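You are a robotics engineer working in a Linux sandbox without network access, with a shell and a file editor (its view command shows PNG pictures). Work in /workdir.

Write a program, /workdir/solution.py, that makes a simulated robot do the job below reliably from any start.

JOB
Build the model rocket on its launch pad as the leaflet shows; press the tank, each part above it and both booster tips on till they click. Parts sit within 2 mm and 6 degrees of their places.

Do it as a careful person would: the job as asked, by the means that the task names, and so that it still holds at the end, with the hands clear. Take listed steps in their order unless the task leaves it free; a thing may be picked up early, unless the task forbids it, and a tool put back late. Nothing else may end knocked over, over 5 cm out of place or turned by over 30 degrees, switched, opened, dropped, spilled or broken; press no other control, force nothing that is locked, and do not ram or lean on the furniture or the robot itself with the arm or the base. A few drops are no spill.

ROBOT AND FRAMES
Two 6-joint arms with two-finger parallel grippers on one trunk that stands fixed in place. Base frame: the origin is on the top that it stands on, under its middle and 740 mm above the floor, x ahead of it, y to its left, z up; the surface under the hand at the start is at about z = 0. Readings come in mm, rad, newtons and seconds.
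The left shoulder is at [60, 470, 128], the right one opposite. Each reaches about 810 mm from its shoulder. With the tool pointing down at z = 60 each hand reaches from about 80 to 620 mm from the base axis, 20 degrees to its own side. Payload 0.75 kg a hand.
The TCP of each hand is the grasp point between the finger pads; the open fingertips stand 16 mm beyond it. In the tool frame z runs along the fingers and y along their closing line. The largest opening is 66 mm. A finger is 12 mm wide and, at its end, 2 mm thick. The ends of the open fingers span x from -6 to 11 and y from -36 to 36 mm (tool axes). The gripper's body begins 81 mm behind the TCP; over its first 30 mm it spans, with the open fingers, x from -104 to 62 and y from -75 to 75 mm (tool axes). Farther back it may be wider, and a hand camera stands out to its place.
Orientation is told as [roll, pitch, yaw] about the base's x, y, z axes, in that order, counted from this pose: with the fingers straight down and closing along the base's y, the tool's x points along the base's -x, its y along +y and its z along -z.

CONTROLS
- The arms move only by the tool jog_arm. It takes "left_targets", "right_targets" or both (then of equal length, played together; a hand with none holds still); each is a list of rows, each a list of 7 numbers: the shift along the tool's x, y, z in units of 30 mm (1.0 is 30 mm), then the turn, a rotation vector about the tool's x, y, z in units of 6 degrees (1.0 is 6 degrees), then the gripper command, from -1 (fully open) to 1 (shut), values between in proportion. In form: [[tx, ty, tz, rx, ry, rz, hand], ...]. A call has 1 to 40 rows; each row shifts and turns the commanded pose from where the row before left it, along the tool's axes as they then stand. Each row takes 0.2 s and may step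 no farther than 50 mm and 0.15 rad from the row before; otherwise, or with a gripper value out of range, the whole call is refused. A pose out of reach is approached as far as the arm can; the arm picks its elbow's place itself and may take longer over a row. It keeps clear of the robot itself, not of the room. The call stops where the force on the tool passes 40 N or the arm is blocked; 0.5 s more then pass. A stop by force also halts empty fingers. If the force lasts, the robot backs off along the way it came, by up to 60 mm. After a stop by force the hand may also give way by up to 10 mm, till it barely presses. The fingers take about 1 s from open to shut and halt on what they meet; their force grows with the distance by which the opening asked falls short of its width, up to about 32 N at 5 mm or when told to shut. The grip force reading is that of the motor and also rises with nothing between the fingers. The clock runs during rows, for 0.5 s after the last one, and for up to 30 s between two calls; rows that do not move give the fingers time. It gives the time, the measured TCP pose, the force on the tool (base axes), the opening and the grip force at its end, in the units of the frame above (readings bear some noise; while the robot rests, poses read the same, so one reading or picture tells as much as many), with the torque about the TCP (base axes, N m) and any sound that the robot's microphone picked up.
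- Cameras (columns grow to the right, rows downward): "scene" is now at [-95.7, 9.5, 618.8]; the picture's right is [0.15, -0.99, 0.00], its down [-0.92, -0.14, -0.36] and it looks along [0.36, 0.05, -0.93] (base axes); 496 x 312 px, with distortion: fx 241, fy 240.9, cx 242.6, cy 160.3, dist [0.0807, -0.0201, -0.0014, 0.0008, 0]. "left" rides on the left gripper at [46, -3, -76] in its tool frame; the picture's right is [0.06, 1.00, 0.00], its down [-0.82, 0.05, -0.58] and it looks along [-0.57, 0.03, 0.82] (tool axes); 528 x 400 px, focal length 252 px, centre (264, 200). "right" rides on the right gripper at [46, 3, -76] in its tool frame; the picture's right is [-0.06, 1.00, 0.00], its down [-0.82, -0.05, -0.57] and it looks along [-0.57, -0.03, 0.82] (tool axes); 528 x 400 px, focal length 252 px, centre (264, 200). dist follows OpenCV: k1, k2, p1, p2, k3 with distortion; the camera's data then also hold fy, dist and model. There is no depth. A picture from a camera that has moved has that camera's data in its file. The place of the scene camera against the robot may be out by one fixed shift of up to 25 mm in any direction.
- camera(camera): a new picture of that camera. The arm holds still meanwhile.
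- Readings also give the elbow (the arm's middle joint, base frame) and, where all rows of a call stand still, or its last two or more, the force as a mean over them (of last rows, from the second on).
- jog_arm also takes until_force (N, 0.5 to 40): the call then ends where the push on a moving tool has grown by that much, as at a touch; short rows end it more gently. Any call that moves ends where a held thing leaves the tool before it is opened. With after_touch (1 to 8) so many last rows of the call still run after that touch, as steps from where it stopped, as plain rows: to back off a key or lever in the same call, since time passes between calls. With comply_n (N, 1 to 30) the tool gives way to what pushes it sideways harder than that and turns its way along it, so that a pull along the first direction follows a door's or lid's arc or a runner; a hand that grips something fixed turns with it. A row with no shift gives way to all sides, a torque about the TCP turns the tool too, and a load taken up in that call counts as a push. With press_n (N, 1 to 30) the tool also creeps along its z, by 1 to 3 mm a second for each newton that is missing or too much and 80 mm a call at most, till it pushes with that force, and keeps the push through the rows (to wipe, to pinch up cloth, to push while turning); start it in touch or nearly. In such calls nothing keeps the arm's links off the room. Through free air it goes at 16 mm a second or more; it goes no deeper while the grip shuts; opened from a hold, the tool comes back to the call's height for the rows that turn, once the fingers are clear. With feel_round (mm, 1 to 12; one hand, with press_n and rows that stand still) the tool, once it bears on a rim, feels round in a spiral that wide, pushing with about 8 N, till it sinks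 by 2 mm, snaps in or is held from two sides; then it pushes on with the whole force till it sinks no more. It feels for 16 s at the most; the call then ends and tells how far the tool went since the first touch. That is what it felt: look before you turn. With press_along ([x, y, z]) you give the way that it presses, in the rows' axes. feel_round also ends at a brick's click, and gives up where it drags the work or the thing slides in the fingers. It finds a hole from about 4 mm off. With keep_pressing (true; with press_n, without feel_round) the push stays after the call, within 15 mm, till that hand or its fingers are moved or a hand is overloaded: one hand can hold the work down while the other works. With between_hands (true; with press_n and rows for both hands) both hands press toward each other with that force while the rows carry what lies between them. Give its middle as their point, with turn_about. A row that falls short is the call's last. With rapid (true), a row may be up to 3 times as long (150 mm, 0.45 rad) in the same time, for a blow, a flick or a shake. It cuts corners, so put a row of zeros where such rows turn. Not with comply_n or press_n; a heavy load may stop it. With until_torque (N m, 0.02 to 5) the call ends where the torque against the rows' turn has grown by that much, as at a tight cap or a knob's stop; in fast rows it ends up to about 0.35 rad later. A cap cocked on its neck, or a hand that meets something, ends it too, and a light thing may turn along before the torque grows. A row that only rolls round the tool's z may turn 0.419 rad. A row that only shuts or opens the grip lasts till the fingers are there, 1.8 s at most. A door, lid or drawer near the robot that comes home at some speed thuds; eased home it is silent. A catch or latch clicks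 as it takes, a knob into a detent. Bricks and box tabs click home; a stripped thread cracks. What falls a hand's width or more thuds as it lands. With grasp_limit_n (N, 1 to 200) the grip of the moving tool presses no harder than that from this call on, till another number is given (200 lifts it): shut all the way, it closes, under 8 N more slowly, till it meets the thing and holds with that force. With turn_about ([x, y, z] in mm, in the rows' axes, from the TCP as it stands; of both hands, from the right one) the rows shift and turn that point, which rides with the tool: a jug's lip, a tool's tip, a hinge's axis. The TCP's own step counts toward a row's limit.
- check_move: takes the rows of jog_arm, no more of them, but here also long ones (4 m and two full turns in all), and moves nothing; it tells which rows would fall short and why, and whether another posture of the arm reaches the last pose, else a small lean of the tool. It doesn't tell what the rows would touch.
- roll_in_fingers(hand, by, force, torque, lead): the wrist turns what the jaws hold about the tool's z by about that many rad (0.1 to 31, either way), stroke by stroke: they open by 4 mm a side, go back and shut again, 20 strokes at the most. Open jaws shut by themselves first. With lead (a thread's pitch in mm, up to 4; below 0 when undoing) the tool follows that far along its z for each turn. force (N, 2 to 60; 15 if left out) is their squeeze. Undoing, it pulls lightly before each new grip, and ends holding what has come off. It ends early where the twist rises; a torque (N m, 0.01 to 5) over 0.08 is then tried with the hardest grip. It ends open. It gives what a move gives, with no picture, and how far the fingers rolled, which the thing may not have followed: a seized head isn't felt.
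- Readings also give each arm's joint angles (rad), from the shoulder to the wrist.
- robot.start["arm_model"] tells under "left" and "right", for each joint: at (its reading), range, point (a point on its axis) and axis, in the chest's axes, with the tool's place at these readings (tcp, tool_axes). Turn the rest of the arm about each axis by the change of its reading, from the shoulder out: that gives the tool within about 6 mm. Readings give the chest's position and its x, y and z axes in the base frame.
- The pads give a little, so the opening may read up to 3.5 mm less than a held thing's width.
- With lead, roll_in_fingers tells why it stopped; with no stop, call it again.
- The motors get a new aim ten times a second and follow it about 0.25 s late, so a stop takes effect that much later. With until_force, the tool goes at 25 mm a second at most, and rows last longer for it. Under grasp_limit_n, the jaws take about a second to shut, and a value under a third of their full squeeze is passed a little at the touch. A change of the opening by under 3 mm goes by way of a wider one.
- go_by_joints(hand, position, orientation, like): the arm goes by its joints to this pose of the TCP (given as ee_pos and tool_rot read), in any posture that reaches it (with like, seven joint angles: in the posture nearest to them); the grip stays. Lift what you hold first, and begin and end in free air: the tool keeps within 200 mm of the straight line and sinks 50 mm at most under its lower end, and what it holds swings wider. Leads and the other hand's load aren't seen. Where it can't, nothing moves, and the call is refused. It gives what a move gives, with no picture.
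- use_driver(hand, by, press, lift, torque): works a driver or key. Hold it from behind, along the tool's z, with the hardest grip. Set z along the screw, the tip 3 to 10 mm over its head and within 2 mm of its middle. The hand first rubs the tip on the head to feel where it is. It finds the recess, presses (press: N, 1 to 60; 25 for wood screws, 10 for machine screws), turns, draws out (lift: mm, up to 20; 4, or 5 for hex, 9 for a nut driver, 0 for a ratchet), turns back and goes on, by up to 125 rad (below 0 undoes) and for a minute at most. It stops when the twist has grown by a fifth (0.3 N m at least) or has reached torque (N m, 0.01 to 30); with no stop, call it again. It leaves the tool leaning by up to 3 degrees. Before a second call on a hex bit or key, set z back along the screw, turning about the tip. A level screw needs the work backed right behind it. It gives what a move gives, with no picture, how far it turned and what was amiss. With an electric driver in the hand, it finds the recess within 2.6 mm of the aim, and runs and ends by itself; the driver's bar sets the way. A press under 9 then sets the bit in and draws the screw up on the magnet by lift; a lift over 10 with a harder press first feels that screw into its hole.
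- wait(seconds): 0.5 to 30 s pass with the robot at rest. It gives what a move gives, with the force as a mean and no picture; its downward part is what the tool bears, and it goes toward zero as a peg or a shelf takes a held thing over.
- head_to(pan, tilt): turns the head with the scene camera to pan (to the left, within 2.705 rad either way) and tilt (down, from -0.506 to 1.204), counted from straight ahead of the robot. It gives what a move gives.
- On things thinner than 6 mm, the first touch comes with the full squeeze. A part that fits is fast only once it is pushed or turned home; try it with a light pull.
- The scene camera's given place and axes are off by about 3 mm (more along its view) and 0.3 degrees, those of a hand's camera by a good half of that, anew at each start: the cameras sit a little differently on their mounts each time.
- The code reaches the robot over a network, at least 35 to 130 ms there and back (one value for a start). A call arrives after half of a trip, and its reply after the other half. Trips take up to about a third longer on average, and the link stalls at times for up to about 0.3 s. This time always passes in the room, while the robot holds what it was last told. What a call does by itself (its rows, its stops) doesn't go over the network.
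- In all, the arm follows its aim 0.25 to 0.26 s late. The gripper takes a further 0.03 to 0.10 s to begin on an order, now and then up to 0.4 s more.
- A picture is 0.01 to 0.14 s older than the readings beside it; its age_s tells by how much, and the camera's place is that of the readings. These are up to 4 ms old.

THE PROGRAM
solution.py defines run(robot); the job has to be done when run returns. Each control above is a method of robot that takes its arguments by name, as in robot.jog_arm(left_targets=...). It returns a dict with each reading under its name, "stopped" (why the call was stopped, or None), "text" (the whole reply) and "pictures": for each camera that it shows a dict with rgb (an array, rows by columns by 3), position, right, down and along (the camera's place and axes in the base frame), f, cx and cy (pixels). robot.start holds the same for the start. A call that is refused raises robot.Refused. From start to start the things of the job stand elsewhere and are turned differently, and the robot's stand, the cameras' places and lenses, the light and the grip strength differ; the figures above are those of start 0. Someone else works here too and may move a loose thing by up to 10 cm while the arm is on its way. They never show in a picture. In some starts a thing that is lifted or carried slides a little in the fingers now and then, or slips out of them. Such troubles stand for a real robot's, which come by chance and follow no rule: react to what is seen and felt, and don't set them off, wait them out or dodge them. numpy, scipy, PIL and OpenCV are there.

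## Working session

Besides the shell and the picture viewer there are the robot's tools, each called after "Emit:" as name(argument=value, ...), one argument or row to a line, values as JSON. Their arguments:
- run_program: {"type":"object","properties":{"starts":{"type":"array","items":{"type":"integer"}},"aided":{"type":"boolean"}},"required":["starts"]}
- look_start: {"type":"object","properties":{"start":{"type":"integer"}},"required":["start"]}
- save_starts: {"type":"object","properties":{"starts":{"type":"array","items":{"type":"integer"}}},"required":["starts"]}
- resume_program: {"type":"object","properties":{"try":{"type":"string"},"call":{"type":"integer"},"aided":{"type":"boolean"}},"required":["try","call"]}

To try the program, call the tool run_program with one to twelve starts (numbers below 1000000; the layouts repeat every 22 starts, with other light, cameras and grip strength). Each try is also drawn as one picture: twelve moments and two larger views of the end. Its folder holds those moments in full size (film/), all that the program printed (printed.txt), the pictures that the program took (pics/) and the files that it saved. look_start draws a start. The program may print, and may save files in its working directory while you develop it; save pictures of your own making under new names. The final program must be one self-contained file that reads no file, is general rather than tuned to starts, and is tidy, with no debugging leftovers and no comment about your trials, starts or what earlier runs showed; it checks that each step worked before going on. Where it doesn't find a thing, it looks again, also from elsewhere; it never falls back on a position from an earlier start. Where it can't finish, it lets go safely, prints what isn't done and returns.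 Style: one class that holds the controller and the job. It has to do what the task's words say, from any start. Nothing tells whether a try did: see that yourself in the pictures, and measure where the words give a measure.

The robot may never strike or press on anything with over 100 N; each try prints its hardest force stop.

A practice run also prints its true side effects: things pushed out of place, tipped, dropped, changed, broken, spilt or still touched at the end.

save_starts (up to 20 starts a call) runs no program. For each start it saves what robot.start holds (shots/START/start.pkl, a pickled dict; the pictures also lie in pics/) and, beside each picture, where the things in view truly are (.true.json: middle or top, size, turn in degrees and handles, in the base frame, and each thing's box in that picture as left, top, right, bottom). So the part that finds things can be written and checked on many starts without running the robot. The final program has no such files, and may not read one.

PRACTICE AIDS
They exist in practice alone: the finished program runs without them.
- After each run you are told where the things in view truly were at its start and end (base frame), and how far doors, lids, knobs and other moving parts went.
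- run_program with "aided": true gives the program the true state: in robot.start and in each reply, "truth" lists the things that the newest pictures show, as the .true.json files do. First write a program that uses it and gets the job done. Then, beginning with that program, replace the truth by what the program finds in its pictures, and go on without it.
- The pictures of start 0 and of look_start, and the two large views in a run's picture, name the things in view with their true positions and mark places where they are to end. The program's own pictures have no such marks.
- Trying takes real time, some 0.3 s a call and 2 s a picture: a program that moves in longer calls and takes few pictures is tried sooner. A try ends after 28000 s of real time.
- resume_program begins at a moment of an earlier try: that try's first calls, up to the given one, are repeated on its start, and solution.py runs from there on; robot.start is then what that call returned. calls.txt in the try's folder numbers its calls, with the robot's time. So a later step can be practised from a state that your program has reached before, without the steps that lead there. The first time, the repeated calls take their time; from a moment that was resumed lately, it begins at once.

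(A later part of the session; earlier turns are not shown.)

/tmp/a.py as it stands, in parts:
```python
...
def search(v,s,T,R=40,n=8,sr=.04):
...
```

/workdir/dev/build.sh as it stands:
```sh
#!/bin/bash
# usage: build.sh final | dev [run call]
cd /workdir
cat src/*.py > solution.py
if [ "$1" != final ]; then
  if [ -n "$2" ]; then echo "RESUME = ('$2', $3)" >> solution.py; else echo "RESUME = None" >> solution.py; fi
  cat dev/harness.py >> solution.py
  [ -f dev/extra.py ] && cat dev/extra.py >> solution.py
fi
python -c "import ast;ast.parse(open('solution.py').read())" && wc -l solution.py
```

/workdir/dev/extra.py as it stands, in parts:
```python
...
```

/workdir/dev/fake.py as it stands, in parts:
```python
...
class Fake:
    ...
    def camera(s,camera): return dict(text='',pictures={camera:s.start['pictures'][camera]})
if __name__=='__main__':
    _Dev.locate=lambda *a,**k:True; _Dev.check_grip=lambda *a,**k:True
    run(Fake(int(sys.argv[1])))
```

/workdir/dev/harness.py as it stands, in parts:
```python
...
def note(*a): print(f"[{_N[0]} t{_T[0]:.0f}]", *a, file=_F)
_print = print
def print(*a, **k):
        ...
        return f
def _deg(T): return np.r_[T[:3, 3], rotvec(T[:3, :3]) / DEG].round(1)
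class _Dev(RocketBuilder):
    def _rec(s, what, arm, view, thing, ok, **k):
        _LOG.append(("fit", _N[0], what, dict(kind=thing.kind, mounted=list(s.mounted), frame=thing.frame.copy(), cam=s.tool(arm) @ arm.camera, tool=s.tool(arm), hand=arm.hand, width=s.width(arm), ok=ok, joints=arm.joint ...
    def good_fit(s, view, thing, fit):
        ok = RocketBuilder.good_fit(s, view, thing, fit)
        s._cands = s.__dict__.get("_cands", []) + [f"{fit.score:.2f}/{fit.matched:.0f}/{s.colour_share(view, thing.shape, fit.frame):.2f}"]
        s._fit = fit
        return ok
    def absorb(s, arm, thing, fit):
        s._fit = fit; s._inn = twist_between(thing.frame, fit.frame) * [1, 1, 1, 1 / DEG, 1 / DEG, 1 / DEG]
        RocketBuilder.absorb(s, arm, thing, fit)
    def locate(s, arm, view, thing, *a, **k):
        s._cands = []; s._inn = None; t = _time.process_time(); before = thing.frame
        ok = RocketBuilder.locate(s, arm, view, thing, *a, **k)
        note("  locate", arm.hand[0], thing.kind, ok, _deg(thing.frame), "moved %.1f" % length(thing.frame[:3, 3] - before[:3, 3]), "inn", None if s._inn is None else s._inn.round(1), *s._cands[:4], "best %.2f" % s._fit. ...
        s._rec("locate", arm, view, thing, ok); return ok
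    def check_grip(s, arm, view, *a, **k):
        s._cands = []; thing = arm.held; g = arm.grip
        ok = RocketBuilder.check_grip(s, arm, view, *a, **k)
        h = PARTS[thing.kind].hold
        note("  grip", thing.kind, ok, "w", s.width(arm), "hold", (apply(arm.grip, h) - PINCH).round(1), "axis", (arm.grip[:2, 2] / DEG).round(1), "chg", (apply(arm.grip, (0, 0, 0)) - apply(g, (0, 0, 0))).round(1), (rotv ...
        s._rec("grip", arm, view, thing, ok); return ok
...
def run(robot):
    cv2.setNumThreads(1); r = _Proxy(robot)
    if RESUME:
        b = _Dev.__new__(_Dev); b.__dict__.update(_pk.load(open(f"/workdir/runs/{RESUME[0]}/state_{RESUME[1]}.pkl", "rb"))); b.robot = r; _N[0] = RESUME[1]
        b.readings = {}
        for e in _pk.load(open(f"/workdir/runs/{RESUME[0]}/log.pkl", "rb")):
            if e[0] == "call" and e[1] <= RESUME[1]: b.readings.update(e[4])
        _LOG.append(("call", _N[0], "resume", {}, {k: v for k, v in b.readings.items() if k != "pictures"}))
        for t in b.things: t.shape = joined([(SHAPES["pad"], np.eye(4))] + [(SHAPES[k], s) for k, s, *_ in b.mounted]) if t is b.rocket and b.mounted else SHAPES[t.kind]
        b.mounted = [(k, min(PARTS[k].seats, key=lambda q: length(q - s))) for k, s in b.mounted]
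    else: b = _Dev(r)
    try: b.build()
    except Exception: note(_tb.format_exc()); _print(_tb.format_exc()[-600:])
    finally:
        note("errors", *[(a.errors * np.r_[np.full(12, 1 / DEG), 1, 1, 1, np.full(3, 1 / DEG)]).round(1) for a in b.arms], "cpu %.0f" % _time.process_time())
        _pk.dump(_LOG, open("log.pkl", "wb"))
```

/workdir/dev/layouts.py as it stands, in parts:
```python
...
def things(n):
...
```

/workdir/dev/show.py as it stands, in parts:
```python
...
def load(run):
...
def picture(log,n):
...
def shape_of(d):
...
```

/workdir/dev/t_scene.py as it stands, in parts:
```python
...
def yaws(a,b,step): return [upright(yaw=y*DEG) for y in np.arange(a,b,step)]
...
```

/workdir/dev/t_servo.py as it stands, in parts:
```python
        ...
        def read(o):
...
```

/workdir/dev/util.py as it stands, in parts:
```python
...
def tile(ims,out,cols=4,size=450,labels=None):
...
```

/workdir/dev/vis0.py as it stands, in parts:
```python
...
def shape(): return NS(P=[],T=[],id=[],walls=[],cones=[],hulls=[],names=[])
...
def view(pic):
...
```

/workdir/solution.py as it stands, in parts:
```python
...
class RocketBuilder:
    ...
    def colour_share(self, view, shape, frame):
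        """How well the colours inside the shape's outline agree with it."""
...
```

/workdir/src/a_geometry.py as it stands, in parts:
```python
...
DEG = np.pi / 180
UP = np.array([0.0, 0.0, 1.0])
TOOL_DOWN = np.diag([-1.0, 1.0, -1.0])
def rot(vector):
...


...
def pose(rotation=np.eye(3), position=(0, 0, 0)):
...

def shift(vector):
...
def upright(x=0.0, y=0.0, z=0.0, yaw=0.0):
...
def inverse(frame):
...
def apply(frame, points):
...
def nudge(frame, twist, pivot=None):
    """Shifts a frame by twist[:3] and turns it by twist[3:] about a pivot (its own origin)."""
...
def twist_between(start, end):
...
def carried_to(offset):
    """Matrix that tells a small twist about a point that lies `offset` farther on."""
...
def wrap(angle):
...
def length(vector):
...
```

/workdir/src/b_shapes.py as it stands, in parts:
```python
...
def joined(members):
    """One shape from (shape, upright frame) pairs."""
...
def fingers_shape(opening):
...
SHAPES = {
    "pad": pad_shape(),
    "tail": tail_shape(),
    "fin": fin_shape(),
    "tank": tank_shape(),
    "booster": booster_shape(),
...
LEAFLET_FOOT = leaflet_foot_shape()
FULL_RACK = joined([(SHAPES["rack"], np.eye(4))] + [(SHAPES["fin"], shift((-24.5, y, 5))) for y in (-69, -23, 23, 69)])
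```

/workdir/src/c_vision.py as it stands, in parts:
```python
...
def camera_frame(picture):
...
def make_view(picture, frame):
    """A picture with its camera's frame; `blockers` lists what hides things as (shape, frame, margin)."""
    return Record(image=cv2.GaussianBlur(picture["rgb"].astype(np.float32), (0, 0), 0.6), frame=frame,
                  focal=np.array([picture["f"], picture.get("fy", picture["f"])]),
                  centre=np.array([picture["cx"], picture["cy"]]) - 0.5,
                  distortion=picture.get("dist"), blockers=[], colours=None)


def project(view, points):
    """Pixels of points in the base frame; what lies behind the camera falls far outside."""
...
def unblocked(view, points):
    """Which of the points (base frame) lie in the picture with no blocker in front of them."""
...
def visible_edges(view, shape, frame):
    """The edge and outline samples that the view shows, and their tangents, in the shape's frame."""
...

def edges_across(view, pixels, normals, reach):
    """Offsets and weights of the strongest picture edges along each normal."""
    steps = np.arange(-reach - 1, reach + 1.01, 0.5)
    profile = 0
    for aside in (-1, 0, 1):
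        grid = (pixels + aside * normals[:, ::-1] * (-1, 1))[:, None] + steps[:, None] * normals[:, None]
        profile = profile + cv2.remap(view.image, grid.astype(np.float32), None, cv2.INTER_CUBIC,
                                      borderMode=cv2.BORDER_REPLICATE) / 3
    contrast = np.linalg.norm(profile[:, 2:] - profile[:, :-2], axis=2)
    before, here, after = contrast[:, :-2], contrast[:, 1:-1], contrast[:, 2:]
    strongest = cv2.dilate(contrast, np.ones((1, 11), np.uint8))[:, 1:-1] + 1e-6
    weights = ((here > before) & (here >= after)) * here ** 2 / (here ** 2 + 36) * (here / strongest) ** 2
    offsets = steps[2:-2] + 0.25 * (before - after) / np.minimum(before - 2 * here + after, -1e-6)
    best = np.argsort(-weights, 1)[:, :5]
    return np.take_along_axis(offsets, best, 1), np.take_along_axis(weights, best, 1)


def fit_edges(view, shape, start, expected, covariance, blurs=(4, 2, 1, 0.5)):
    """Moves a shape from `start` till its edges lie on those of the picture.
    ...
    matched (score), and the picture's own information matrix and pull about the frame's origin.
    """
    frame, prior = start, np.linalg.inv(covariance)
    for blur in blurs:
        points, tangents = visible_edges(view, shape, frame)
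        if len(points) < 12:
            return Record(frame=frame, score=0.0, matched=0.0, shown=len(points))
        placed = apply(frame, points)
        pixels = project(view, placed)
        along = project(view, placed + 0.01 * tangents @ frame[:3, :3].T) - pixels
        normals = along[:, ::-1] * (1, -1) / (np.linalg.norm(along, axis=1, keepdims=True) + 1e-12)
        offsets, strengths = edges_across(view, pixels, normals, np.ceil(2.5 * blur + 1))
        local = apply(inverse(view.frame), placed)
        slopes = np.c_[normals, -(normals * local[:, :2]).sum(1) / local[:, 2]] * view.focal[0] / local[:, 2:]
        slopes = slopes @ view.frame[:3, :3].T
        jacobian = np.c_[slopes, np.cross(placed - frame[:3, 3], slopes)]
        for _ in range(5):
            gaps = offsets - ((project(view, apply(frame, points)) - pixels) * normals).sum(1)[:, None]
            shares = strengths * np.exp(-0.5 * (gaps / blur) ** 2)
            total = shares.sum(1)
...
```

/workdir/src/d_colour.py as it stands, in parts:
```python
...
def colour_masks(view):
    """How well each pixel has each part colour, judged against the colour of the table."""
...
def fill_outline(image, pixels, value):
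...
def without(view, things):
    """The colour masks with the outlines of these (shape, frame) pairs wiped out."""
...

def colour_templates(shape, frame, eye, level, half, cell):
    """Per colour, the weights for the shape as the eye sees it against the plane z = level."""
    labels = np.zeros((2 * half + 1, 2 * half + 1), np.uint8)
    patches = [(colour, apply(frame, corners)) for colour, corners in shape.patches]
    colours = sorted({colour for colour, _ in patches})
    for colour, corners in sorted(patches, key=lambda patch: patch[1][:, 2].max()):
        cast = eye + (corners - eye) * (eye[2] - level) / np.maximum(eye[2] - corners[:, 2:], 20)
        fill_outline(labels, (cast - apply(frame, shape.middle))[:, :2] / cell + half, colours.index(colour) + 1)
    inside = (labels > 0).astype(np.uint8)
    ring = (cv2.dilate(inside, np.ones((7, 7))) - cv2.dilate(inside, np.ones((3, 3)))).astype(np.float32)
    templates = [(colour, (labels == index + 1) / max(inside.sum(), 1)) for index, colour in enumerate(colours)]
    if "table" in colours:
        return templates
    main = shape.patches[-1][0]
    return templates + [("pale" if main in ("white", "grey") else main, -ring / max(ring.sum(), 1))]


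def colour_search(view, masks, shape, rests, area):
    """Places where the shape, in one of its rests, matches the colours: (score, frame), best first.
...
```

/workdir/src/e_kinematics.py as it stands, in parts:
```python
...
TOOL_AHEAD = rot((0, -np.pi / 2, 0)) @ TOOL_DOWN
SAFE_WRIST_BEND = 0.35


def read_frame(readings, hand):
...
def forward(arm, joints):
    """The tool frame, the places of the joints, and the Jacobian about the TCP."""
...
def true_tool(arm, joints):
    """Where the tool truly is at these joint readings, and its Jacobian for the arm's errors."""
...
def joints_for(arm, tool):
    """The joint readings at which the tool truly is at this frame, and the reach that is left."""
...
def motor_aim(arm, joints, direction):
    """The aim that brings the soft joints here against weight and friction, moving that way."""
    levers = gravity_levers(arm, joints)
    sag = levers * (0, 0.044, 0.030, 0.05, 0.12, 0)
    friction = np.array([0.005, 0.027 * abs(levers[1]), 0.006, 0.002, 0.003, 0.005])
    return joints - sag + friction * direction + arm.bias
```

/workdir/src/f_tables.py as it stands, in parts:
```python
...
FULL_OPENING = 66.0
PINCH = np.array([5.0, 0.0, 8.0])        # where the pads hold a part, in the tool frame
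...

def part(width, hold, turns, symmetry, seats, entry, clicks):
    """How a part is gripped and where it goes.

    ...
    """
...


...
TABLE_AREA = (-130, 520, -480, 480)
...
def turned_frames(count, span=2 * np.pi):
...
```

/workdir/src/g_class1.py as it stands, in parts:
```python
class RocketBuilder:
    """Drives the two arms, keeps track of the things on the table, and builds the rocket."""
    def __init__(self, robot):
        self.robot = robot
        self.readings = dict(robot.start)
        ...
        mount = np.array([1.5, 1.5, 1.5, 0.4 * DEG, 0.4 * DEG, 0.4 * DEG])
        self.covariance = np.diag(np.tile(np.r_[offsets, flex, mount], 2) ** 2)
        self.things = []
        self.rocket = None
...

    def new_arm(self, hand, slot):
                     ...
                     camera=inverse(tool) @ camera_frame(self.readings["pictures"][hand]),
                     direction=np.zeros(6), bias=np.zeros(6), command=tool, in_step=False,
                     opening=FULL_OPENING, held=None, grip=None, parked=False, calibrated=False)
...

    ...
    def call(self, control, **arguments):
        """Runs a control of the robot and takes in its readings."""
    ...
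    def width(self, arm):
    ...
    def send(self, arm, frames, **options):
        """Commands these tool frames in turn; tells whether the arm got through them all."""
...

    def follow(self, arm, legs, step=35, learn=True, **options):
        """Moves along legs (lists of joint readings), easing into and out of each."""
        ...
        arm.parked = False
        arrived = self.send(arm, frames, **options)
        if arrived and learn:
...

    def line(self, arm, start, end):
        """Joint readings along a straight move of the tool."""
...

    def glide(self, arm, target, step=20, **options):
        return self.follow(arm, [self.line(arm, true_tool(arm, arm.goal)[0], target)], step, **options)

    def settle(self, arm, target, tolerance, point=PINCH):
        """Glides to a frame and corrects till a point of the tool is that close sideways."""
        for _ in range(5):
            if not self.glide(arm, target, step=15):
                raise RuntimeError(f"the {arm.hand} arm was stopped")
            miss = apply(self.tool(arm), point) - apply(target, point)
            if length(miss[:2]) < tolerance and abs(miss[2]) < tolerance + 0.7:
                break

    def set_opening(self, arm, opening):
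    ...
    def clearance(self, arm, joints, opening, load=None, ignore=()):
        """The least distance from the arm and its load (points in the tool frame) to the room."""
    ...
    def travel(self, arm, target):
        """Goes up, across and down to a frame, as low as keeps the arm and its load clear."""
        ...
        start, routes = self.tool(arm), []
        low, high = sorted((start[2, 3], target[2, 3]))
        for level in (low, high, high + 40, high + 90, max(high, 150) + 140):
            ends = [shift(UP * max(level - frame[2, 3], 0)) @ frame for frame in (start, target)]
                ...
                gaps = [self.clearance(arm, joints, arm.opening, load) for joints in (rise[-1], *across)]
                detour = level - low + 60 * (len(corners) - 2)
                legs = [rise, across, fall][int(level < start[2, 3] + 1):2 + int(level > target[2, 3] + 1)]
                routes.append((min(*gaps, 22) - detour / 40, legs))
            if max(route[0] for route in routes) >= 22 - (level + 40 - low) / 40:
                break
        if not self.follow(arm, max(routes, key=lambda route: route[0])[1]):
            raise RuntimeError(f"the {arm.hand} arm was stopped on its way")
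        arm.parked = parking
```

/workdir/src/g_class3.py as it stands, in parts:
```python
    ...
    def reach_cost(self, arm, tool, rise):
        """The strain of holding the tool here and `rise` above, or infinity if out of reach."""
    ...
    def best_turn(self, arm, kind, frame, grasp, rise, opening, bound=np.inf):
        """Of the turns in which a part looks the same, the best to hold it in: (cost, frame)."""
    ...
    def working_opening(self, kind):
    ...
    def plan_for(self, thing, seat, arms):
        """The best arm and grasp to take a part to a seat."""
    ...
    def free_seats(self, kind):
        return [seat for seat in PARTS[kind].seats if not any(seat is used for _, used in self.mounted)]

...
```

```bash
cd /workdir; rm dev/extra.py; python - <<'E'
p='src/c_vision.py'; s=open(p).read()
s=s.replace("distortion=picture.get(\"dist\"), blockers=[], colours=None)","distortion=picture.get(\"dist\"), blockers=[], colours=None, edges=None)")
old=s[s.index("def edges_across"):s.index("def edges_across")+16]
new='''def edge_normals(view, points, tangents):
    """Pixels of edge samples (base frame) and the edges' normals in the picture."""
    pixels = project(view, points)
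    along = project(view, points + 0.01 * tangents) - pixels
    return pixels, along[:, ::-1] * (1, -1) / (np.linalg.norm(along, axis=1, keepdims=True) + 1e-12)


def edge_maps(view):
    """How clearly each pixel has an edge across each of eight directions: a coarse and a fine stack."""
    if view.edges is None:
        across, down = (cv2.Sobel(view.image, -1, *order) / 8 for order in ((1, 0), (0, 1)))
        xx, xy, yy = (np.einsum("ijk,ijk->ij", a, b) for a, b in ((across, across), (across, down), (down, down)))
        clarity, heading = (xx + yy) / (xx + yy + 16), np.arctan2(2 * xy, xx - yy)
        layers = [clarity * (0.5 + 0.5 * np.cos(heading - index * np.pi / 4)) ** 6 for index in range(8)]
        view.edges = [np.array([cv2.GaussianBlur(layer, (0, 0), blur) - cv2.blur(layer, (25, 25)) for layer in layers])
                      for blur in (2.5, 1.0)]
    return view.edges


def scatter_search(view, shape, frame, covariance):
    """Tries the shape at many frames scattered by the covariance and gives the one that suits best."""
    points, tangents = visible_edges(view, shape, frame)
    if len(points) < 12:
        return frame
    turn, stride = frame[:3, :3], len(points) // 130 + 1
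    normals = edge_normals(view, apply(frame, points[::stride]), tangents[::stride] @ turn.T)[1]
    layers = np.round(np.arctan2(normals[:, 1], normals[:, 0]) * 8 / np.pi).astype(int) % 8
    coarse, fine = edge_maps(view)
    spread, chance, best = np.linalg.cholesky(covariance), np.random.default_rng(0), np.zeros((1, 6))
    for count, scale, maps in ((2000, 1.4, coarse), (800, 0.35, coarse), (800, 0.15, fine)):
        draws = np.resize(best, (count, 6)) + scale * chance.standard_normal((count, 6))
        twists = draws @ spread.T
        placed = Rotation.from_rotvec(twists[:, 3:]).as_matrix() @ turn @ points[::stride].T
        pixels = project(view, placed.transpose(0, 2, 1) + (frame[:3, 3] + twists[:, :3])[:, None])
        columns, rows = np.clip(pixels + 0.5, 0, np.array(maps.shape[:0:-1]) - 1).astype(int).T
        scores = maps[layers[:, None], rows, columns].mean(0) - 0.0005 * (draws ** 2).sum(1)
        best = draws[np.argsort(-scores)[:20]]
    return nudge(frame, spread @ best[0])


'''
s=s.replace("def edges_across",new+"def edges_across",1)
s=s.replace('''        pixels = project(view, placed)
        along = project(view, placed + 0.01 * tangents @ frame[:3, :3].T) - pixels
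        normals = along[:, ::-1] * (1, -1) / (np.linalg.norm(along, axis=1, keepdims=True) + 1e-12)
''','''        pixels, normals = edge_normals(view, placed, tangents @ frame[:3, :3].T)
''')
s=s.rstrip()+'''


def best_fit(view, shape, expected, covariance):
    """The better of the fits from the expected frame and from the best of a scattered search."""
    fits = [fit_edges(view, shape, expected, expected, covariance),
            fit_edges(view, shape, scatter_search(view, shape, expected, covariance), expected, covariance, (2, 1, 0.5))]
    return max(fits, key=lambda fit: fit.score)


'''
open(p,'w').write(s)
E
cd dev; cat > t_fit.py <<'E'
from show import *
# robustness of best_fit: perturb good fits
rng=np.random.default_rng(1); res={}
for run in sys.argv[1:]:
    log=load(run)
    for e in log:
        if e[0]!='fit' or e[2]!='locate': continue
        d=e[3]
        if not d['ok'] or d['fit'].score<0.65: continue
        v=make_view(picture(log,e[1]),d['cam0']); v.blockers=[(fingers_shape(d['width']),d['tool'],2)]
        if d['held']: v.blockers.append((SHAPES[d['held'][0]],d['tool']@d['held'][1],1))
        sh=shape_of(d); T=d['fit'].frame
        C=np.diag(np.array([7,7,5,.03,.03,.05])**2)
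        for k in range(3):
            S=nudge(T,np.sqrt(np.diag(C))*rng.standard_normal(6))
            t=time.time(); a=fit_edges(v,sh,S,S,C); t1=time.time(); b=best_fit(v,sh,S,C); t2=time.time()
            res.setdefault((d['kind'],len(d['mounted'])>0 and d['kind']=='pad'),[]).append([a.score>d['fit'].score-.04,b.score>d['fit'].score-.04,t1-t,t2-t1])
for k,r in res.items(): print(k,len(r),np.mean(r,0))
E
python t_fit.py 009_start0 009_start1 009_start2
```

```text
('pad', False) 27 [0.56 0.93 0.04 0.15]
('tail', False) 15 [0.2  1.   0.04 0.18]
('pad', True) 90 [0.2  0.99 0.06 0.19]
('fin', False) 48 [0.19 0.85 0.03 0.12]
('tank', False) 3 [0.33 1.   0.03 0.13]
```

```bash
cd /workdir; python - <<'E'
import re
# ---------------- kinematics: push feed-forward
p='src/e_kinematics.py'; s=open(p).read()
s=s.replace('''    return joints - sag + friction * direction + arm.bias
''','''    aim = joints - sag + friction * direction + arm.bias
    if arm.push:
        tool, _, jacobian = forward(arm, joints)
        sinking = -(jacobian.T @ carried_to(tool[:3, :3] @ arm.grip[:3, 3]).T)[:, 2] / 1000
        aim += arm.push * sinking / JOINT_STIFFNESS
    return aim
''')
s=s.replace('SAFE_WRIST_BEND = 0.35\n','SAFE_WRIST_BEND = 0.35\nJOINT_STIFFNESS = np.array([150, 260, 230, 60, 60, 30])      # N m per rad\n')
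s=s.replace('against weight and friction, moving that way."""','against weight and friction, moving that way,\n    and presses the held part straight down with the arm\'s push."""')
open(p,'w').write(s)

p='src/f_tables.py'; s=open(p).read()
a=s.index('def part('); b=s.index('LEANS =')
s=s[:a]+'''def part(width, hold, turns, symmetry, base, seats, entry, clicks):
    """How a part is gripped and where it goes.

    width: across the fingers; hold: the point to pinch; turns: the hand's turns about the part
    (degrees); symmetry: in how many turns it looks the same; base: what it goes on; seats: its
    frames on the pad; entry: how far above its seat it first meets the base; clicks: whether it
    is pressed on.
    """
    return Record(width=width, hold=hold, turns=turns, symmetry=symmetry, base=base, seats=seats,
                  entry=entry, clicks=clicks)


ROUND = 24
PARTS = {
    "tail": part(52, (0, 0, 38), (0, 90), 2, "pad", [upright(z=15)], 20, False),
    "fin": part(5, (17, 0, 33), (0, 180), 1, "tail",
                [upright(yaw=yaw * DEG) @ shift((16.95, 0, 21)) for yaw in (45, 135, 225, 315)], 54, False),
    "tank": part(52, (0, 0, 34), (90,), 2, "tail", [upright(z=75)], 11.8, True),
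    "booster": part(27, (0, 0, 80), (0,), ROUND, "tank", [upright(x, 0, 24) for x in (41.2, -41.2)], 72, False),
    "tip": part(27, (0, 0, 9), (0,), ROUND, "booster", [upright(x, 0, 114) for x in (41.2, -41.2)], 6, True),
    "adapter": part(52, (0, 0, 9), (0,), ROUND, "tank", [upright(z=133)], 9, True),
    "upper stage": part(38, (0, 0, 20), (0,), ROUND, "adapter", [upright(z=155)], 9, True),
    "nose": part(38, (0, 0, 10), (0,), ROUND, "upper stage", [upright(z=195)], 9, True),
}
'''+s[b:]
open(p,'w').write(s)

p='src/g_class1.py'; s=open(p).read()
s=s.replace('''        self.covariance = np.diag(np.tile(np.r_[offsets, flex, mount], 2) ** 2)
''','''        self.covariance = np.diag(np.r_[offsets, flex, mount, offsets, flex, mount, 14, 14, 14] ** 2)
''')
s=s.replace("direction=np.zeros(6), bias=np.zeros(6), command","direction=np.zeros(6), bias=np.zeros(6), push=0, command")
s=s.replace("def follow(self, arm, legs, step=35, learn=True, **options):","def follow(self, arm, legs, step=35, **options):")
a=s.index("        arrived = self.send(arm, frames, **options)"); b=s.index("    def line(")
s=s[:a]+'''        if not self.send(arm, frames, **options):
            raise RuntimeError(f"the {arm.hand} arm was stopped")
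        arm.goal = arm.joints

    def trim(self, arm, target):
        """Learns how far the joints fell short of a frame, so that the next move makes up for it."""
        short = joints_for(arm, target)[0] - arm.joints
        arm.bias = np.clip(arm.bias + 0.6 * np.abs(arm.direction) * short, -0.03, 0.03)
        arm.direction[short * arm.direction < -0.003] = 0

'''+s[b:]
s=s.replace("        return self.follow(arm, [self.line(arm, true_tool(arm, arm.goal)[0], target)], step, **options)","        self.follow(arm, [self.line(arm, self.tool(arm), target)], step, **options)")
s=s.replace('''        for _ in range(5):
            if not self.glide(arm, target, step=15):
                raise RuntimeError(f"the {arm.hand} arm was stopped")
            miss = apply(self.tool(arm), point) - apply(target, point)
            if length(miss[:2]) < tolerance and abs(miss[2]) < tolerance + 0.7:
''','''        for _ in range(5):
            self.glide(arm, target, step=15)
            self.trim(arm, target)
            miss = apply(self.tool(arm), point) - apply(target, point)
            if length(miss[:2]) < tolerance and abs(miss[2]) < tolerance + 1:
''')
s=s.replace("for level in (low, high, high + 40, high + 90, max(high, 150) + 140):","for level in (high, high + 40, high + 90, max(high, 150) + 140):")
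s=s.replace("        low, high = sorted((start[2, 3], target[2, 3]))\n","        high = max(start[2, 3], target[2, 3])\n")
s=s.replace("level - low + 60","level - high + 60").replace("(level + 40 - low)","(level + 40 - high)")
s=s.replace('''        if not self.follow(arm, max(routes, key=lambda route: route[0])[1]):
            raise RuntimeError(f"the {arm.hand} arm was stopped on its way")
''','''        self.follow(arm, max(routes, key=lambda route: route[0])[1])
''')
open(p,'w').write(s)
E
cat > src/g_class2.py <<'E'
    # ------------------------------------------------------------------ keeping track of things

    def add_thing(self, kind):
        size = len(self.covariance)
        self.covariance = np.pad(self.covariance, (0, 6))
        self.things.append(Record(kind=kind, shape=SHAPES[kind], slots=slice(size, size + 6), frame=None, seen=False))
        return self.things[-1]

    def place_roughly(self, thing, frame, spread, turn, anchor=slice(0, 0), lever=np.zeros((6, 0))):
        """Forgets a thing's place but for this frame, whose error may follow that of an anchor."""
        thing.frame = frame
        self.covariance[thing.slots] = lever @ self.covariance[anchor]
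        self.covariance[:, thing.slots] = self.covariance[thing.slots].T.copy()
        self.covariance[thing.slots, thing.slots] = lever @ self.covariance[anchor, anchor] @ lever.T
        self.loosen(thing, (spread, spread, 0.4, 0.004, 0.004, turn))

    def loosen(self, thing, spreads):
        self.covariance[thing.slots, thing.slots] += np.diag(np.square(spreads))

    def relative_jacobian(self, arm, thing):
        """How the filter's errors move a thing as the arm's camera sees it."""
        tool, jacobian = true_tool(arm, arm.joints)
        result = np.zeros((6, len(self.covariance)))
        result[:, arm.slots] = -carried_to(thing.frame[:3, 3] - tool[:3, 3]) @ jacobian
        result[:, thing.slots] = np.eye(6)
        return result

    def relative_covariance(self, arm, thing):
        jacobian = self.relative_jacobian(arm, thing)
        return jacobian @ self.covariance @ jacobian.T + np.diag(np.square([0.8, 0.8, 0.8, 0.007, 0.007, 0.01]))

    def absorb(self, arm, thing, fit):
        """Updates the arms' errors and the things' places with an edge fit."""
        jacobian = self.relative_jacobian(arm, thing)
        lever = carried_to(fit.frame[:3, 3] - apply(fit.frame, thing.shape.middle))
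        floor = lever @ np.diag(np.square([0.35, 0.35, 0.5, 0.008, 0.008, 0.008])) @ lever.T
        soften = np.linalg.inv(np.eye(6) + fit.information @ floor)
        information = soften @ fit.information
        pull = information @ twist_between(thing.frame, fit.frame) + soften @ fit.pull
        cross = self.covariance @ jacobian.T
        gain = cross @ np.linalg.inv(np.eye(6) + information @ jacobian @ cross)
        change = gain @ pull
        self.covariance -= gain @ information @ cross.T
        self.covariance = (self.covariance + self.covariance.T) / 2
        self.scene_shift = self.scene_shift + change[SCENE_SLOTS]
        for each in self.arms:
            each.errors = each.errors + change[each.slots]
        for each in self.things:
            each.frame = nudge(each.frame, change[each.slots])
        thing.seen = True

    def hand_view(self, arm):
        return make_view(self.robot.camera(camera=arm.hand)["pictures"][arm.hand], self.tool(arm) @ arm.camera)

    def aim_view(self, arm, view, target):
        """Places the view by the newest estimates and lists what may hide the target in it."""
        tool = self.tool(arm)
        view.frame = tool @ arm.camera
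        if arm.held is not None:
            arm.held.frame = tool @ arm.grip
        near = [thing for thing in self.things
                if thing is not target and length(thing.frame[:2, 3] - target.frame[:2, 3]) < 150]
        view.blockers = [(fingers_shape(self.width(arm)), tool, 2.0)]
        view.blockers += [(thing.shape, thing.frame, 1.0) for thing in near]

    def locate(self, arm, view, thing, radius=130):
        """Finds a thing in the view, where it was or within a radius; tells whether that worked."""
        self.aim_view(arm, view, thing)
        covariance, fits = self.relative_covariance(arm, thing), []
        if covariance[5, 5] < 0.2 ** 2 or thing.kind in ROUND_KINDS:
            fits.append(best_fit(view, thing.shape, thing.frame, covariance))
        if radius and not any(is_good(view, thing.shape, fit, 0.68) for fit in fits):
            wide = covariance + np.diag(np.square([4, 4, 0, 0, 0, 0]))
            wide[5], wide[:, 5], wide[5, 5] = 0, 0, 0.12 ** 2
            for start in self.guesses(view, thing, radius):
                fits.append(best_fit(view, thing.shape, start, wide))
                if fits[-1].score > 0.8:
                    break
        fits = [fit for fit in fits if is_good(view, thing.shape, fit, 0.55)]
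        if not fits:
            return False
        best = max(fits, key=lambda fit: fit.score - length(fit.frame[:2, 3] - thing.frame[:2, 3]) / 1500)
        twist = twist_between(thing.frame, best.frame)
        turn = best.frame[:3, :3] @ thing.frame[:3, :3].T
        yaw = np.arctan2(turn[1, 0], turn[0, 0])
        if abs(yaw) > 0.3 or twist[:2] @ np.linalg.solve(covariance[:2, :2], twist[:2]) > 14:
            self.place_roughly(thing, nudge(thing.frame, np.r_[twist[:2], 0, 0, 0, yaw]), 40, 0.5)
        self.absorb(arm, thing, best)
        return True

    def guesses(self, view, thing, radius):
        """Frames near a thing's last place where the colours suit it, the least turned first."""
        shape, (x, y, _) = thing.shape, apply(thing.frame, thing.shape.middle)
        others = [other for other in self.things if other is not thing and other.kind != "rack"]
        masks = without(view, [(other.shape, other.frame) for other in others if other.kind != thing.kind])
        masks["black"] = np.maximum(masks["black"], 0.75 * masks["grey"])
        by_outline = thing.kind in ("fin", "tank")
        rest = shift(-thing.frame[:3, 3] * (1, 1, 0)) @ thing.frame
        rests = [turned @ rest for turned in turned_frames(24 if by_outline else 1)]
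        frames = []
        for score, frame in colour_search(view, masks, shape, rests, (x - radius, x + radius, y - radius, y + radius)):
            centre = apply(frame, shape.middle)
            taken = any(other.kind == thing.kind and length(apply(other.frame, shape.middle) - centre) < 22
                        for other in others)
            if score > 0.3 and not taken and length(centre[:2] - (x, y)) < 1.4 * radius:
                frames.append(frame)
        if thing.kind in ("pad", "tail"):
            return [frame @ upright(yaw=yaw * DEG) for frame in frames[:1] for yaw in sorted(range(-80, 81, 20), key=abs)]
        return frames[:4]

    def check_grip(self, arm, view):
        """Measures how the held part sits in the fingers; tells whether it is still there."""
        thing, tool = arm.held, self.tool(arm)
        if self.width(arm) < 0.5 * PARTS[thing.kind].width:
            return False
        self.aim_view(arm, view, thing)
        del view.blockers[1:]
        spread = carried_to(tool[:3, :3] @ (arm.first_grip[:3, 3] - PINCH)) @ np.kron(np.eye(2), tool[:3, :3])
        firm, slid = (best_fit(view, thing.shape, tool @ arm.first_grip, spread @ np.diag(np.square(spreads)) @ spread.T)
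                      for spreads in ((1.2, 1.8, 1.2, 0.012, 0.02, 0.03), (4, 1.8, 6, 0.02, 0.15, 0.05)))
        fit = slid if slid.score > firm.score + 0.05 else firm
        if not is_good(view, thing.shape, fit, 0.5):
            return False
        thing.frame, arm.grip = fit.frame, inverse(tool) @ fit.frame
        if fit is slid:
            arm.first_grip = arm.grip
        return True

    # ------------------------------------------------------------------------------ the survey

    def scene_view(self):
        """A picture of the scene camera, with all but the table masked out."""
        picture = self.robot.camera(camera="scene")["pictures"]["scene"]
        view = make_view(picture, shift(self.scene_shift) @ camera_frame(picture))
        masks = colour_masks(view)
        table = cv2.erode((masks["table"] > 0.5).astype(np.uint8), np.ones((5, 5)))
        on_table = np.zeros(table.shape, np.float32)
        fill_outline(on_table, cv2.findNonZero(table), 1)
        for mask in masks.values():
            mask *= cv2.dilate(on_table, np.ones((5, 5)))
        return view

    def place_from_scene(self, view, thing, frame):
        """Places a thing where the scene camera shows it, tied to that camera's unknown shift."""
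        sight = frame[:3, 3] - view.frame[:3, 3]
        lever = np.zeros((6, 3))
        lever[:2] = np.c_[np.eye(2), -sight[:2] / sight[2]]
        self.place_roughly(thing, frame, 6, 0.08 if thing.kind in ("rack", "tank") else 0.5, SCENE_SLOTS, lever)
        thing.seen = False

    def survey(self):
        """Finds everything roughly with the scene camera."""
        view = self.scene_view()
        searches = [("leaflet", LEAFLET_FOOT, [upright(yaw=yaw * DEG) for yaw in range(-48, 49, 4)]),
                    ("pad", SHAPES["pad"], turned_frames(1)), ("tank", SHAPES["tank"], turned_frames(15, np.pi)),
                    ("rack", FULL_RACK, turned_frames(45)), ("stand", SHAPES["stand"], turned_frames(15, np.pi))]
        searches += [(kind, SHAPES[kind], turned_frames(1))
                     for kind in ("tail", "booster", "booster", "upper stage", "nose", "adapter", "tip", "tip")]
        for kind, shape, rests in searches:
            masks = without(view, [(thing.shape, thing.frame) for thing in self.things])
            score, frame = colour_search(view, masks, shape, rests, TABLE_AREA)[0]
            thing = self.add_thing(kind)
            self.place_from_scene(view, thing, frame)
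            for offset in RACK_PLACES if kind == "rack" else ():
                self.place_roughly(self.add_thing("fin"), frame @ shift(offset), 2, 0.02,
                                   thing.slots, carried_to(frame[:3, :3] @ offset))
        self.rocket = next(thing for thing in self.things if thing.kind == "pad")

E
python - <<'E'
p='/workdir/src/b_shapes.py'; s=open(p).read()
s=s.replace('''FULL_RACK = joined([(SHAPES["rack"], np.eye(4))] + [(SHAPES["fin"], shift((-24.5, y, 5))) for y in (-69, -23, 23, 69)])''','''RACK_PLACES = [np.array([-24.5, y, 5]) for y in (-69, -23, 23, 69)]
FULL_RACK = joined([(SHAPES["rack"], np.eye(4))] + [(SHAPES["fin"], shift(place)) for place in RACK_PLACES])''')
open(p,'w').write(s)
p='/workdir/src/f_tables.py'; s=open(p).read()
s=s.replace("LEANS =",'ROUND_KINDS = [kind for kind, each in PARTS.items() if each.symmetry == ROUND]\nSCENE_SLOTS = slice(36, 39)              # the filter holds 18 errors of each arm, then this camera\'s shift\nLEANS =')
open(p,'w').write(s)
p='/workdir/src/d_colour.py'; s=open(p).read()
s=s.replace("def colour_templates(",'''def colour_share(view, shape, frame):
    """How well the colours inside the shape's outline agree with it; glare may turn black grey."""
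    masks, shares = colour_masks(view), []
    for colour, corners in shape.patches:
        points = apply(frame, 0.65 * corners + 0.35 * corners.mean(0))
        columns, rows = project(view, points[unblocked(view, points)]).round().astype(int).T
        allowed = {each for each, _ in shape.patches} | {{"white": "pale", "grey": "pale", "black": "grey"}.get(colour, colour)}
        shares += list(np.sum([masks[each][rows, columns] for each in allowed], 0).clip(0, 1))
    return np.mean(shares) if shares else 0.0


def is_good(view, shape, fit, score):
    return fit.score > score and fit.matched > 25 and colour_share(view, shape, fit.frame) > 0.5


def colour_templates(''')
open(p,'w').write(s)
p='/workdir/src/g_class3.py'; s=open(p).read()
s=s.replace("if not any(seat is used for _, used in self.mounted)]","if not any(np.allclose(seat, each.seat) for each in self.mounted)]")
open(p,'w').write(s)
E
cat > src/g_class4.py <<'E'
    # --------------------------------------------------------------------------------- the job

    def look_at(self, arm, thing, tool):
        self.travel(arm, tool)
        return self.locate(arm, self.hand_view(arm), thing)

    def overview(self, arm, thing, distance, yaws, tilt=25):
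        """The least awkward frame from which the camera sees a thing from that far."""
        middle, options = apply(thing.frame, thing.shape.middle), []
        for yaw in yaws:
            for lean in (0, 15, 30, 45, -15):
                turn = rot(UP * yaw) @ rot((0, -lean * DEG, 0)) @ TOOL_DOWN
                sight = turn @ rot((0, -tilt * DEG, 0)) @ UP
                tool = pose(turn, middle - distance * sight - turn @ arm.camera[:3, 3])
                cost = self.reach_cost(arm, tool, 0) + 2 * abs(wrap(yaw - yaws[0]))
                if cost < np.inf:
                    cost += max(20 - self.clearance(arm, joints_for(arm, tool)[0], arm.opening), 0) ** 2 / 30
                options.append((cost, tool))
        return min(options, key=lambda option: option[0])[1]

    def calibrate(self, arm):
        """Looks at the pad from three sides, which shows the errors of the arm's joints."""
        toward = self.rocket.frame[:2, 3] - arm.shoulder[:2]
        for turn, distance in ((0.0, 230), (-1.3, 200), (1.3, 200)):
            yaw = np.arctan2(toward[1], toward[0]) + turn
            self.look_at(arm, self.rocket, self.overview(arm, self.rocket, distance, yaw + np.array([0, 0.4, -0.4]), 30))
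        arm.calibrated = True

    def pick(self, plan):
        arm, thing = plan.arm, plan.thing
        arm.opening = FULL_OPENING
        tool = thing.frame @ plan.grasp
        yaw = np.arctan2(-tool[0, 1], tool[1, 1])
        if not self.look_at(arm, thing, self.overview(arm, thing, 200, yaw + np.array([0, 0.5, -0.5, 1.2, -1.2]))):
            raise RuntimeError(f"the {thing.kind} is not to be seen")
        rise = thing.shape.height - PARTS[thing.kind].hold[2] + 20
        for _ in range(3):
            plan, before = self.plan_for(thing, plan.seat, [arm]), thing.frame
            if not self.look_at(arm, thing, shift(UP * rise) @ thing.frame @ plan.grasp):
                raise RuntimeError(f"the {thing.kind} is not to be seen")
            if length(thing.frame[:3, 3] - before[:3, 3]) < 8:
                break
        arm.opening = self.working_opening(thing.kind)
        self.settle(arm, shift(UP * (rise - 6)) @ thing.frame @ plan.grasp, 2.5)
        self.settle(arm, thing.frame @ plan.grasp, 1.2)
        self.set_opening(arm, 0)
        grip = inverse(self.tool(arm)) @ thing.frame
        arm.held = thing
        arm.grip = arm.first_grip = shift((0, -apply(grip, PARTS[thing.kind].hold)[1], 0)) @ grip
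        self.glide(arm, shift(UP * 25) @ self.tool(arm))
        return plan

    def base_of(self, kind, seat):
        bases = [each for each in self.mounted if each.kind == PARTS[kind].base]
        return min(bases, key=lambda each: length(each.seat[:3, 3] - seat[:3, 3]), default=None)

    def refit(self, arm, view, member, spreads):
        """Fits one mounted part by itself; gives its frame on the pad, or None if it doesn't show."""
        self.aim_view(arm, view, self.rocket)
        view.blockers += [(SHAPES[each.kind], self.rocket.frame @ each.frame, 0.3)
                          for each in self.mounted if each is not member]
        shape = SHAPES[member.kind]
        fit = best_fit(view, shape, self.rocket.frame @ member.frame, np.diag(np.square(spreads)))
        return inverse(self.rocket.frame) @ fit.frame if is_good(view, shape, fit, 0.55) else None

    def place(self, plan):
        arm, thing = plan.arm, plan.thing
        kind, entry, base = thing.kind, PARTS[thing.kind].entry, self.base_of(thing.kind, plan.seat)
        seat = inverse(self.rocket.frame) @ self.best_turn(
            arm, kind, self.rocket.frame @ plan.seat, inverse(arm.grip), entry + 15, PARTS[kind].width + 10)[1]

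        def tool_at(height):
            play = np.eye(4) if base is None else base.frame @ inverse(base.seat)
            return self.rocket.frame @ shift(UP * height) @ play @ seat @ inverse(arm.grip)

        def look(radius):
            view = self.hand_view(arm)
            if not self.check_grip(arm, view):
                raise RuntimeError(f"the {kind} is not in the fingers")
            if not self.locate(arm, view, self.rocket, radius):
                return False
            frame = base and self.refit(arm, view, base, (0.8, 0.8, 0.3, 0.003, 0.003, 0.02))
            if frame is not None:
                base.frame = upright(*frame[:2, 3], base.seat[2, 3], np.arctan2(frame[1, 0], frame[0, 0]))
            return True

        above = max(entry + 22, self.rocket.shape.height + 12 - seat[2, 3])
        for _ in range(3):
            before = self.rocket.frame
            sides = [tool_at(above) @ shift((-8, y, 0)) for y in ((0,) if kind == "fin" else (65, -65))]
            self.travel(arm, min(sides, key=lambda tool: self.reach_cost(arm, tool, 0)
                                 + max(15 - self.clearance(arm, joints_for(arm, tool)[0], PARTS[kind].width), 0)))
            if look(130) and length(self.rocket.frame[:3, 3] - before[:3, 3]) < 10:
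                break
        self.glide(arm, tool_at(above))
        for aside in SEARCH:
            self.settle(arm, tool_at(entry + 8), 1.5, arm.grip[:3, 3])
            look(0)
            if self.insert(arm, lambda height: shift(aside) @ tool_at(height), kind):
                break
        else:
            raise RuntimeError(f"the {kind} does not go on")
        self.set_opening(arm, PARTS[kind].width + 12)
        arm.held = None
        self.glide(arm, shift(UP * (thing.shape.height - PARTS[kind].hold[2] + 25)) @ self.tool(arm))
        self.set_opening(arm, FULL_OPENING)
        self.things = [each for each in self.things if each is not thing]
        self.mounted.append(Record(kind=kind, seat=plan.seat, frame=plan.seat))
        self.rocket.shape = joined([(SHAPES["pad"], np.eye(4))] + [(SHAPES[each.kind], each.frame) for each in self.mounted])
        view = self.hand_view(arm)
        self.locate(arm, view, self.rocket)
        self.refit(arm, view, self.mounted[-1], (1.5, 1.5, 3, 0.03, 0.03, 0.03))

    def press(self, arm, force):
        """Presses the held part straight down from where it is; no force leaves it at rest there."""
        arm.push, arm.direction = force, np.zeros(6)
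        aim = forward(arm, motor_aim(arm, arm.goal, arm.direction))[0]
        return self.send(arm, [nudge(arm.command, twist_between(arm.command, aim) / 2), aim])

    def insert(self, arm, tool_at, kind):
        """Lowers the held part onto its seat and presses it home; tells whether it got there."""
        entry, foot = PARTS[kind].entry, arm.grip[:3, 3]

        def miss():
            result = apply(self.tool(arm), foot) - apply(tool_at(0), foot)
            print("  ins", kind, arm.push, result.round(1), (twist_between(tool_at(0), self.tool(arm))[3:] / DEG).round(1), self.readings[f"{arm.hand}_wrist_force"], "click" in self.heard)
            return result

        self.settle(arm, tool_at(entry + 3.5), 0.8, foot)
        self.heard, height, bias = "", entry + 3.5, arm.bias
        self.loosen(self.rocket, (1, 1, 0, 0, 0, 0.02))
        now = miss()
        while height > entry - 3:
            height -= 2 if length(now[:2]) < 0.9 else 1
            self.glide(arm, tool_at(height))
            now = miss()
            self.trim(arm, tool_at(now[2]))
        for force in (6, 10):
            if now[2] > entry - 2.5:
                self.press(arm, force)
                now = miss()
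        arm.goal, arm.push = arm.joints, 0
        if now[2] > entry - 2.5:
            arm.bias = bias
            self.glide(arm, shift(UP * 8) @ self.tool(arm))
            return False
        if now[2] > 8:
            self.glide(arm, shift(now * (1, 1, 0)) @ tool_at(2), step=8)
            now = miss()
        for force in (8, 13, 18, 23, 28, 33) if PARTS[kind].clicks else (8,):
            arm.goal = arm.joints if force == 8 else arm.goal
            if not self.press(arm, force) or "click" in self.heard:
                break
            miss()
        miss()
        arm.goal = arm.joints
        self.press(arm, 0)
        miss()
        return True

    def mount(self, kind):
        plan = self.plan(kind)
        if not plan.arm.calibrated:
            self.calibrate(plan.arm)
            plan = self.plan(kind)
        self.place(self.pick(plan))

    def begin(self):
        for arm in self.arms:
            self.travel(arm, None)
        self.call("head_to", pan=0.0, tilt=1.2)
        self.survey()

    def build(self):
        if self.rocket is None:
            self.begin()
        for kind in [kind for kind, each in PARTS.items() for _ in each.seats][len(self.mounted):]:
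            self.mount(kind)
        for arm in self.arms:
            self.travel(arm, None)


def run(robot):
    cv2.setNumThreads(1)
    RocketBuilder(robot).build()
E
cat >> src/f_tables.py <<'E'

SEARCH = [np.zeros(3)] * 2 + [rot(UP * turn) @ (1.8, 0, 0) for turn in np.arange(6) * 2 * np.pi / 6]


E
python - <<'E'
p='/workdir/dev/harness.py'; s=open(p).read()
a=s.index("    def good_fit("); b=s.index("    def absorb(")
s=s[:a]+s[b:]
s=s.replace("def _deg(T)",'''_C = []; _is_good = is_good; _best_fit = best_fit
def best_fit(view, shape, expected, covariance):
    fit = _best_fit(view, shape, expected, covariance)
    _C.append(f"{fit.score:.2f}/{fit.matched:.0f}/{colour_share(view, shape, fit.frame):.2f}"); return fit
def _deg(T)''')
s=s.replace("s._cands = [];","_C.clear();").replace("*s._cands[:4]","*_C[:5]").replace("*s._cands)","*_C)")
s=s.replace("mounted=list(s.mounted)","mounted=[(m.kind, m.frame.copy()) for m in s.mounted]")
s=s.replace("    def settle(",'''    def refit(s, arm, view, member, spreads):
        _C.clear(); f = RocketBuilder.refit(s, arm, view, member, spreads)
        note("  refit", member.kind, None if f is None else (twist_between(member.seat, f) * [1, 1, 1, 1 / DEG, 1 / DEG, 1 / DEG]).round(1), *_C); return f
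    def settle(''')
a=s.index("        for t in b.things: t.shape"); b=s.index("    else: b = _Dev(r)")
s=s[:a]+'''        for t in b.things: t.shape = joined([(SHAPES["pad"], np.eye(4))] + [(SHAPES[m.kind], m.frame) for m in b.mounted]) if t is b.rocket and b.mounted else SHAPES[t.kind]
'''+s[b:]
s=s.replace("_print(_tb.format_exc()[-600:])","_print(_tb.format_exc()[-150:])")
open(p,'w').write(s)
E
dev/build.sh dev; sed -i 's/_Dev.check_grip=lambda \*a,\*\*k:True/_Dev.check_grip=lambda *a,**k:True; _Dev.refit=lambda *a,**k:None/' dev/fake.py;  timeout 40 python dev/fake.py 0; tail -5 /tmp/fake/trace.txt
```

```text
1449 solution.py
[520 t316]   ins tip 28 [  0.8  10.7 -40.3] [ 5.4  1.1 -0. ] [0.5, -0.6, 0.4] False
[521 t317]   ins tip 33 [  0.4  12.9 -46.6] [ 6.3  1.3 -0.1] [0.5, -0.6, 0.4] False
[521 t317]   ins tip 33 [  0.4  12.9 -46.6] [ 6.3  1.3 -0.1] [0.5, -0.6, 0.4] False
[522 t317]   ins tip 0 [ -0.5  13.6 -47.7] [ 6.2  1.2 -0.1] [0.5, -0.6, 0.4] False
[526 t319] ==== step 9 tip cpu 40
```

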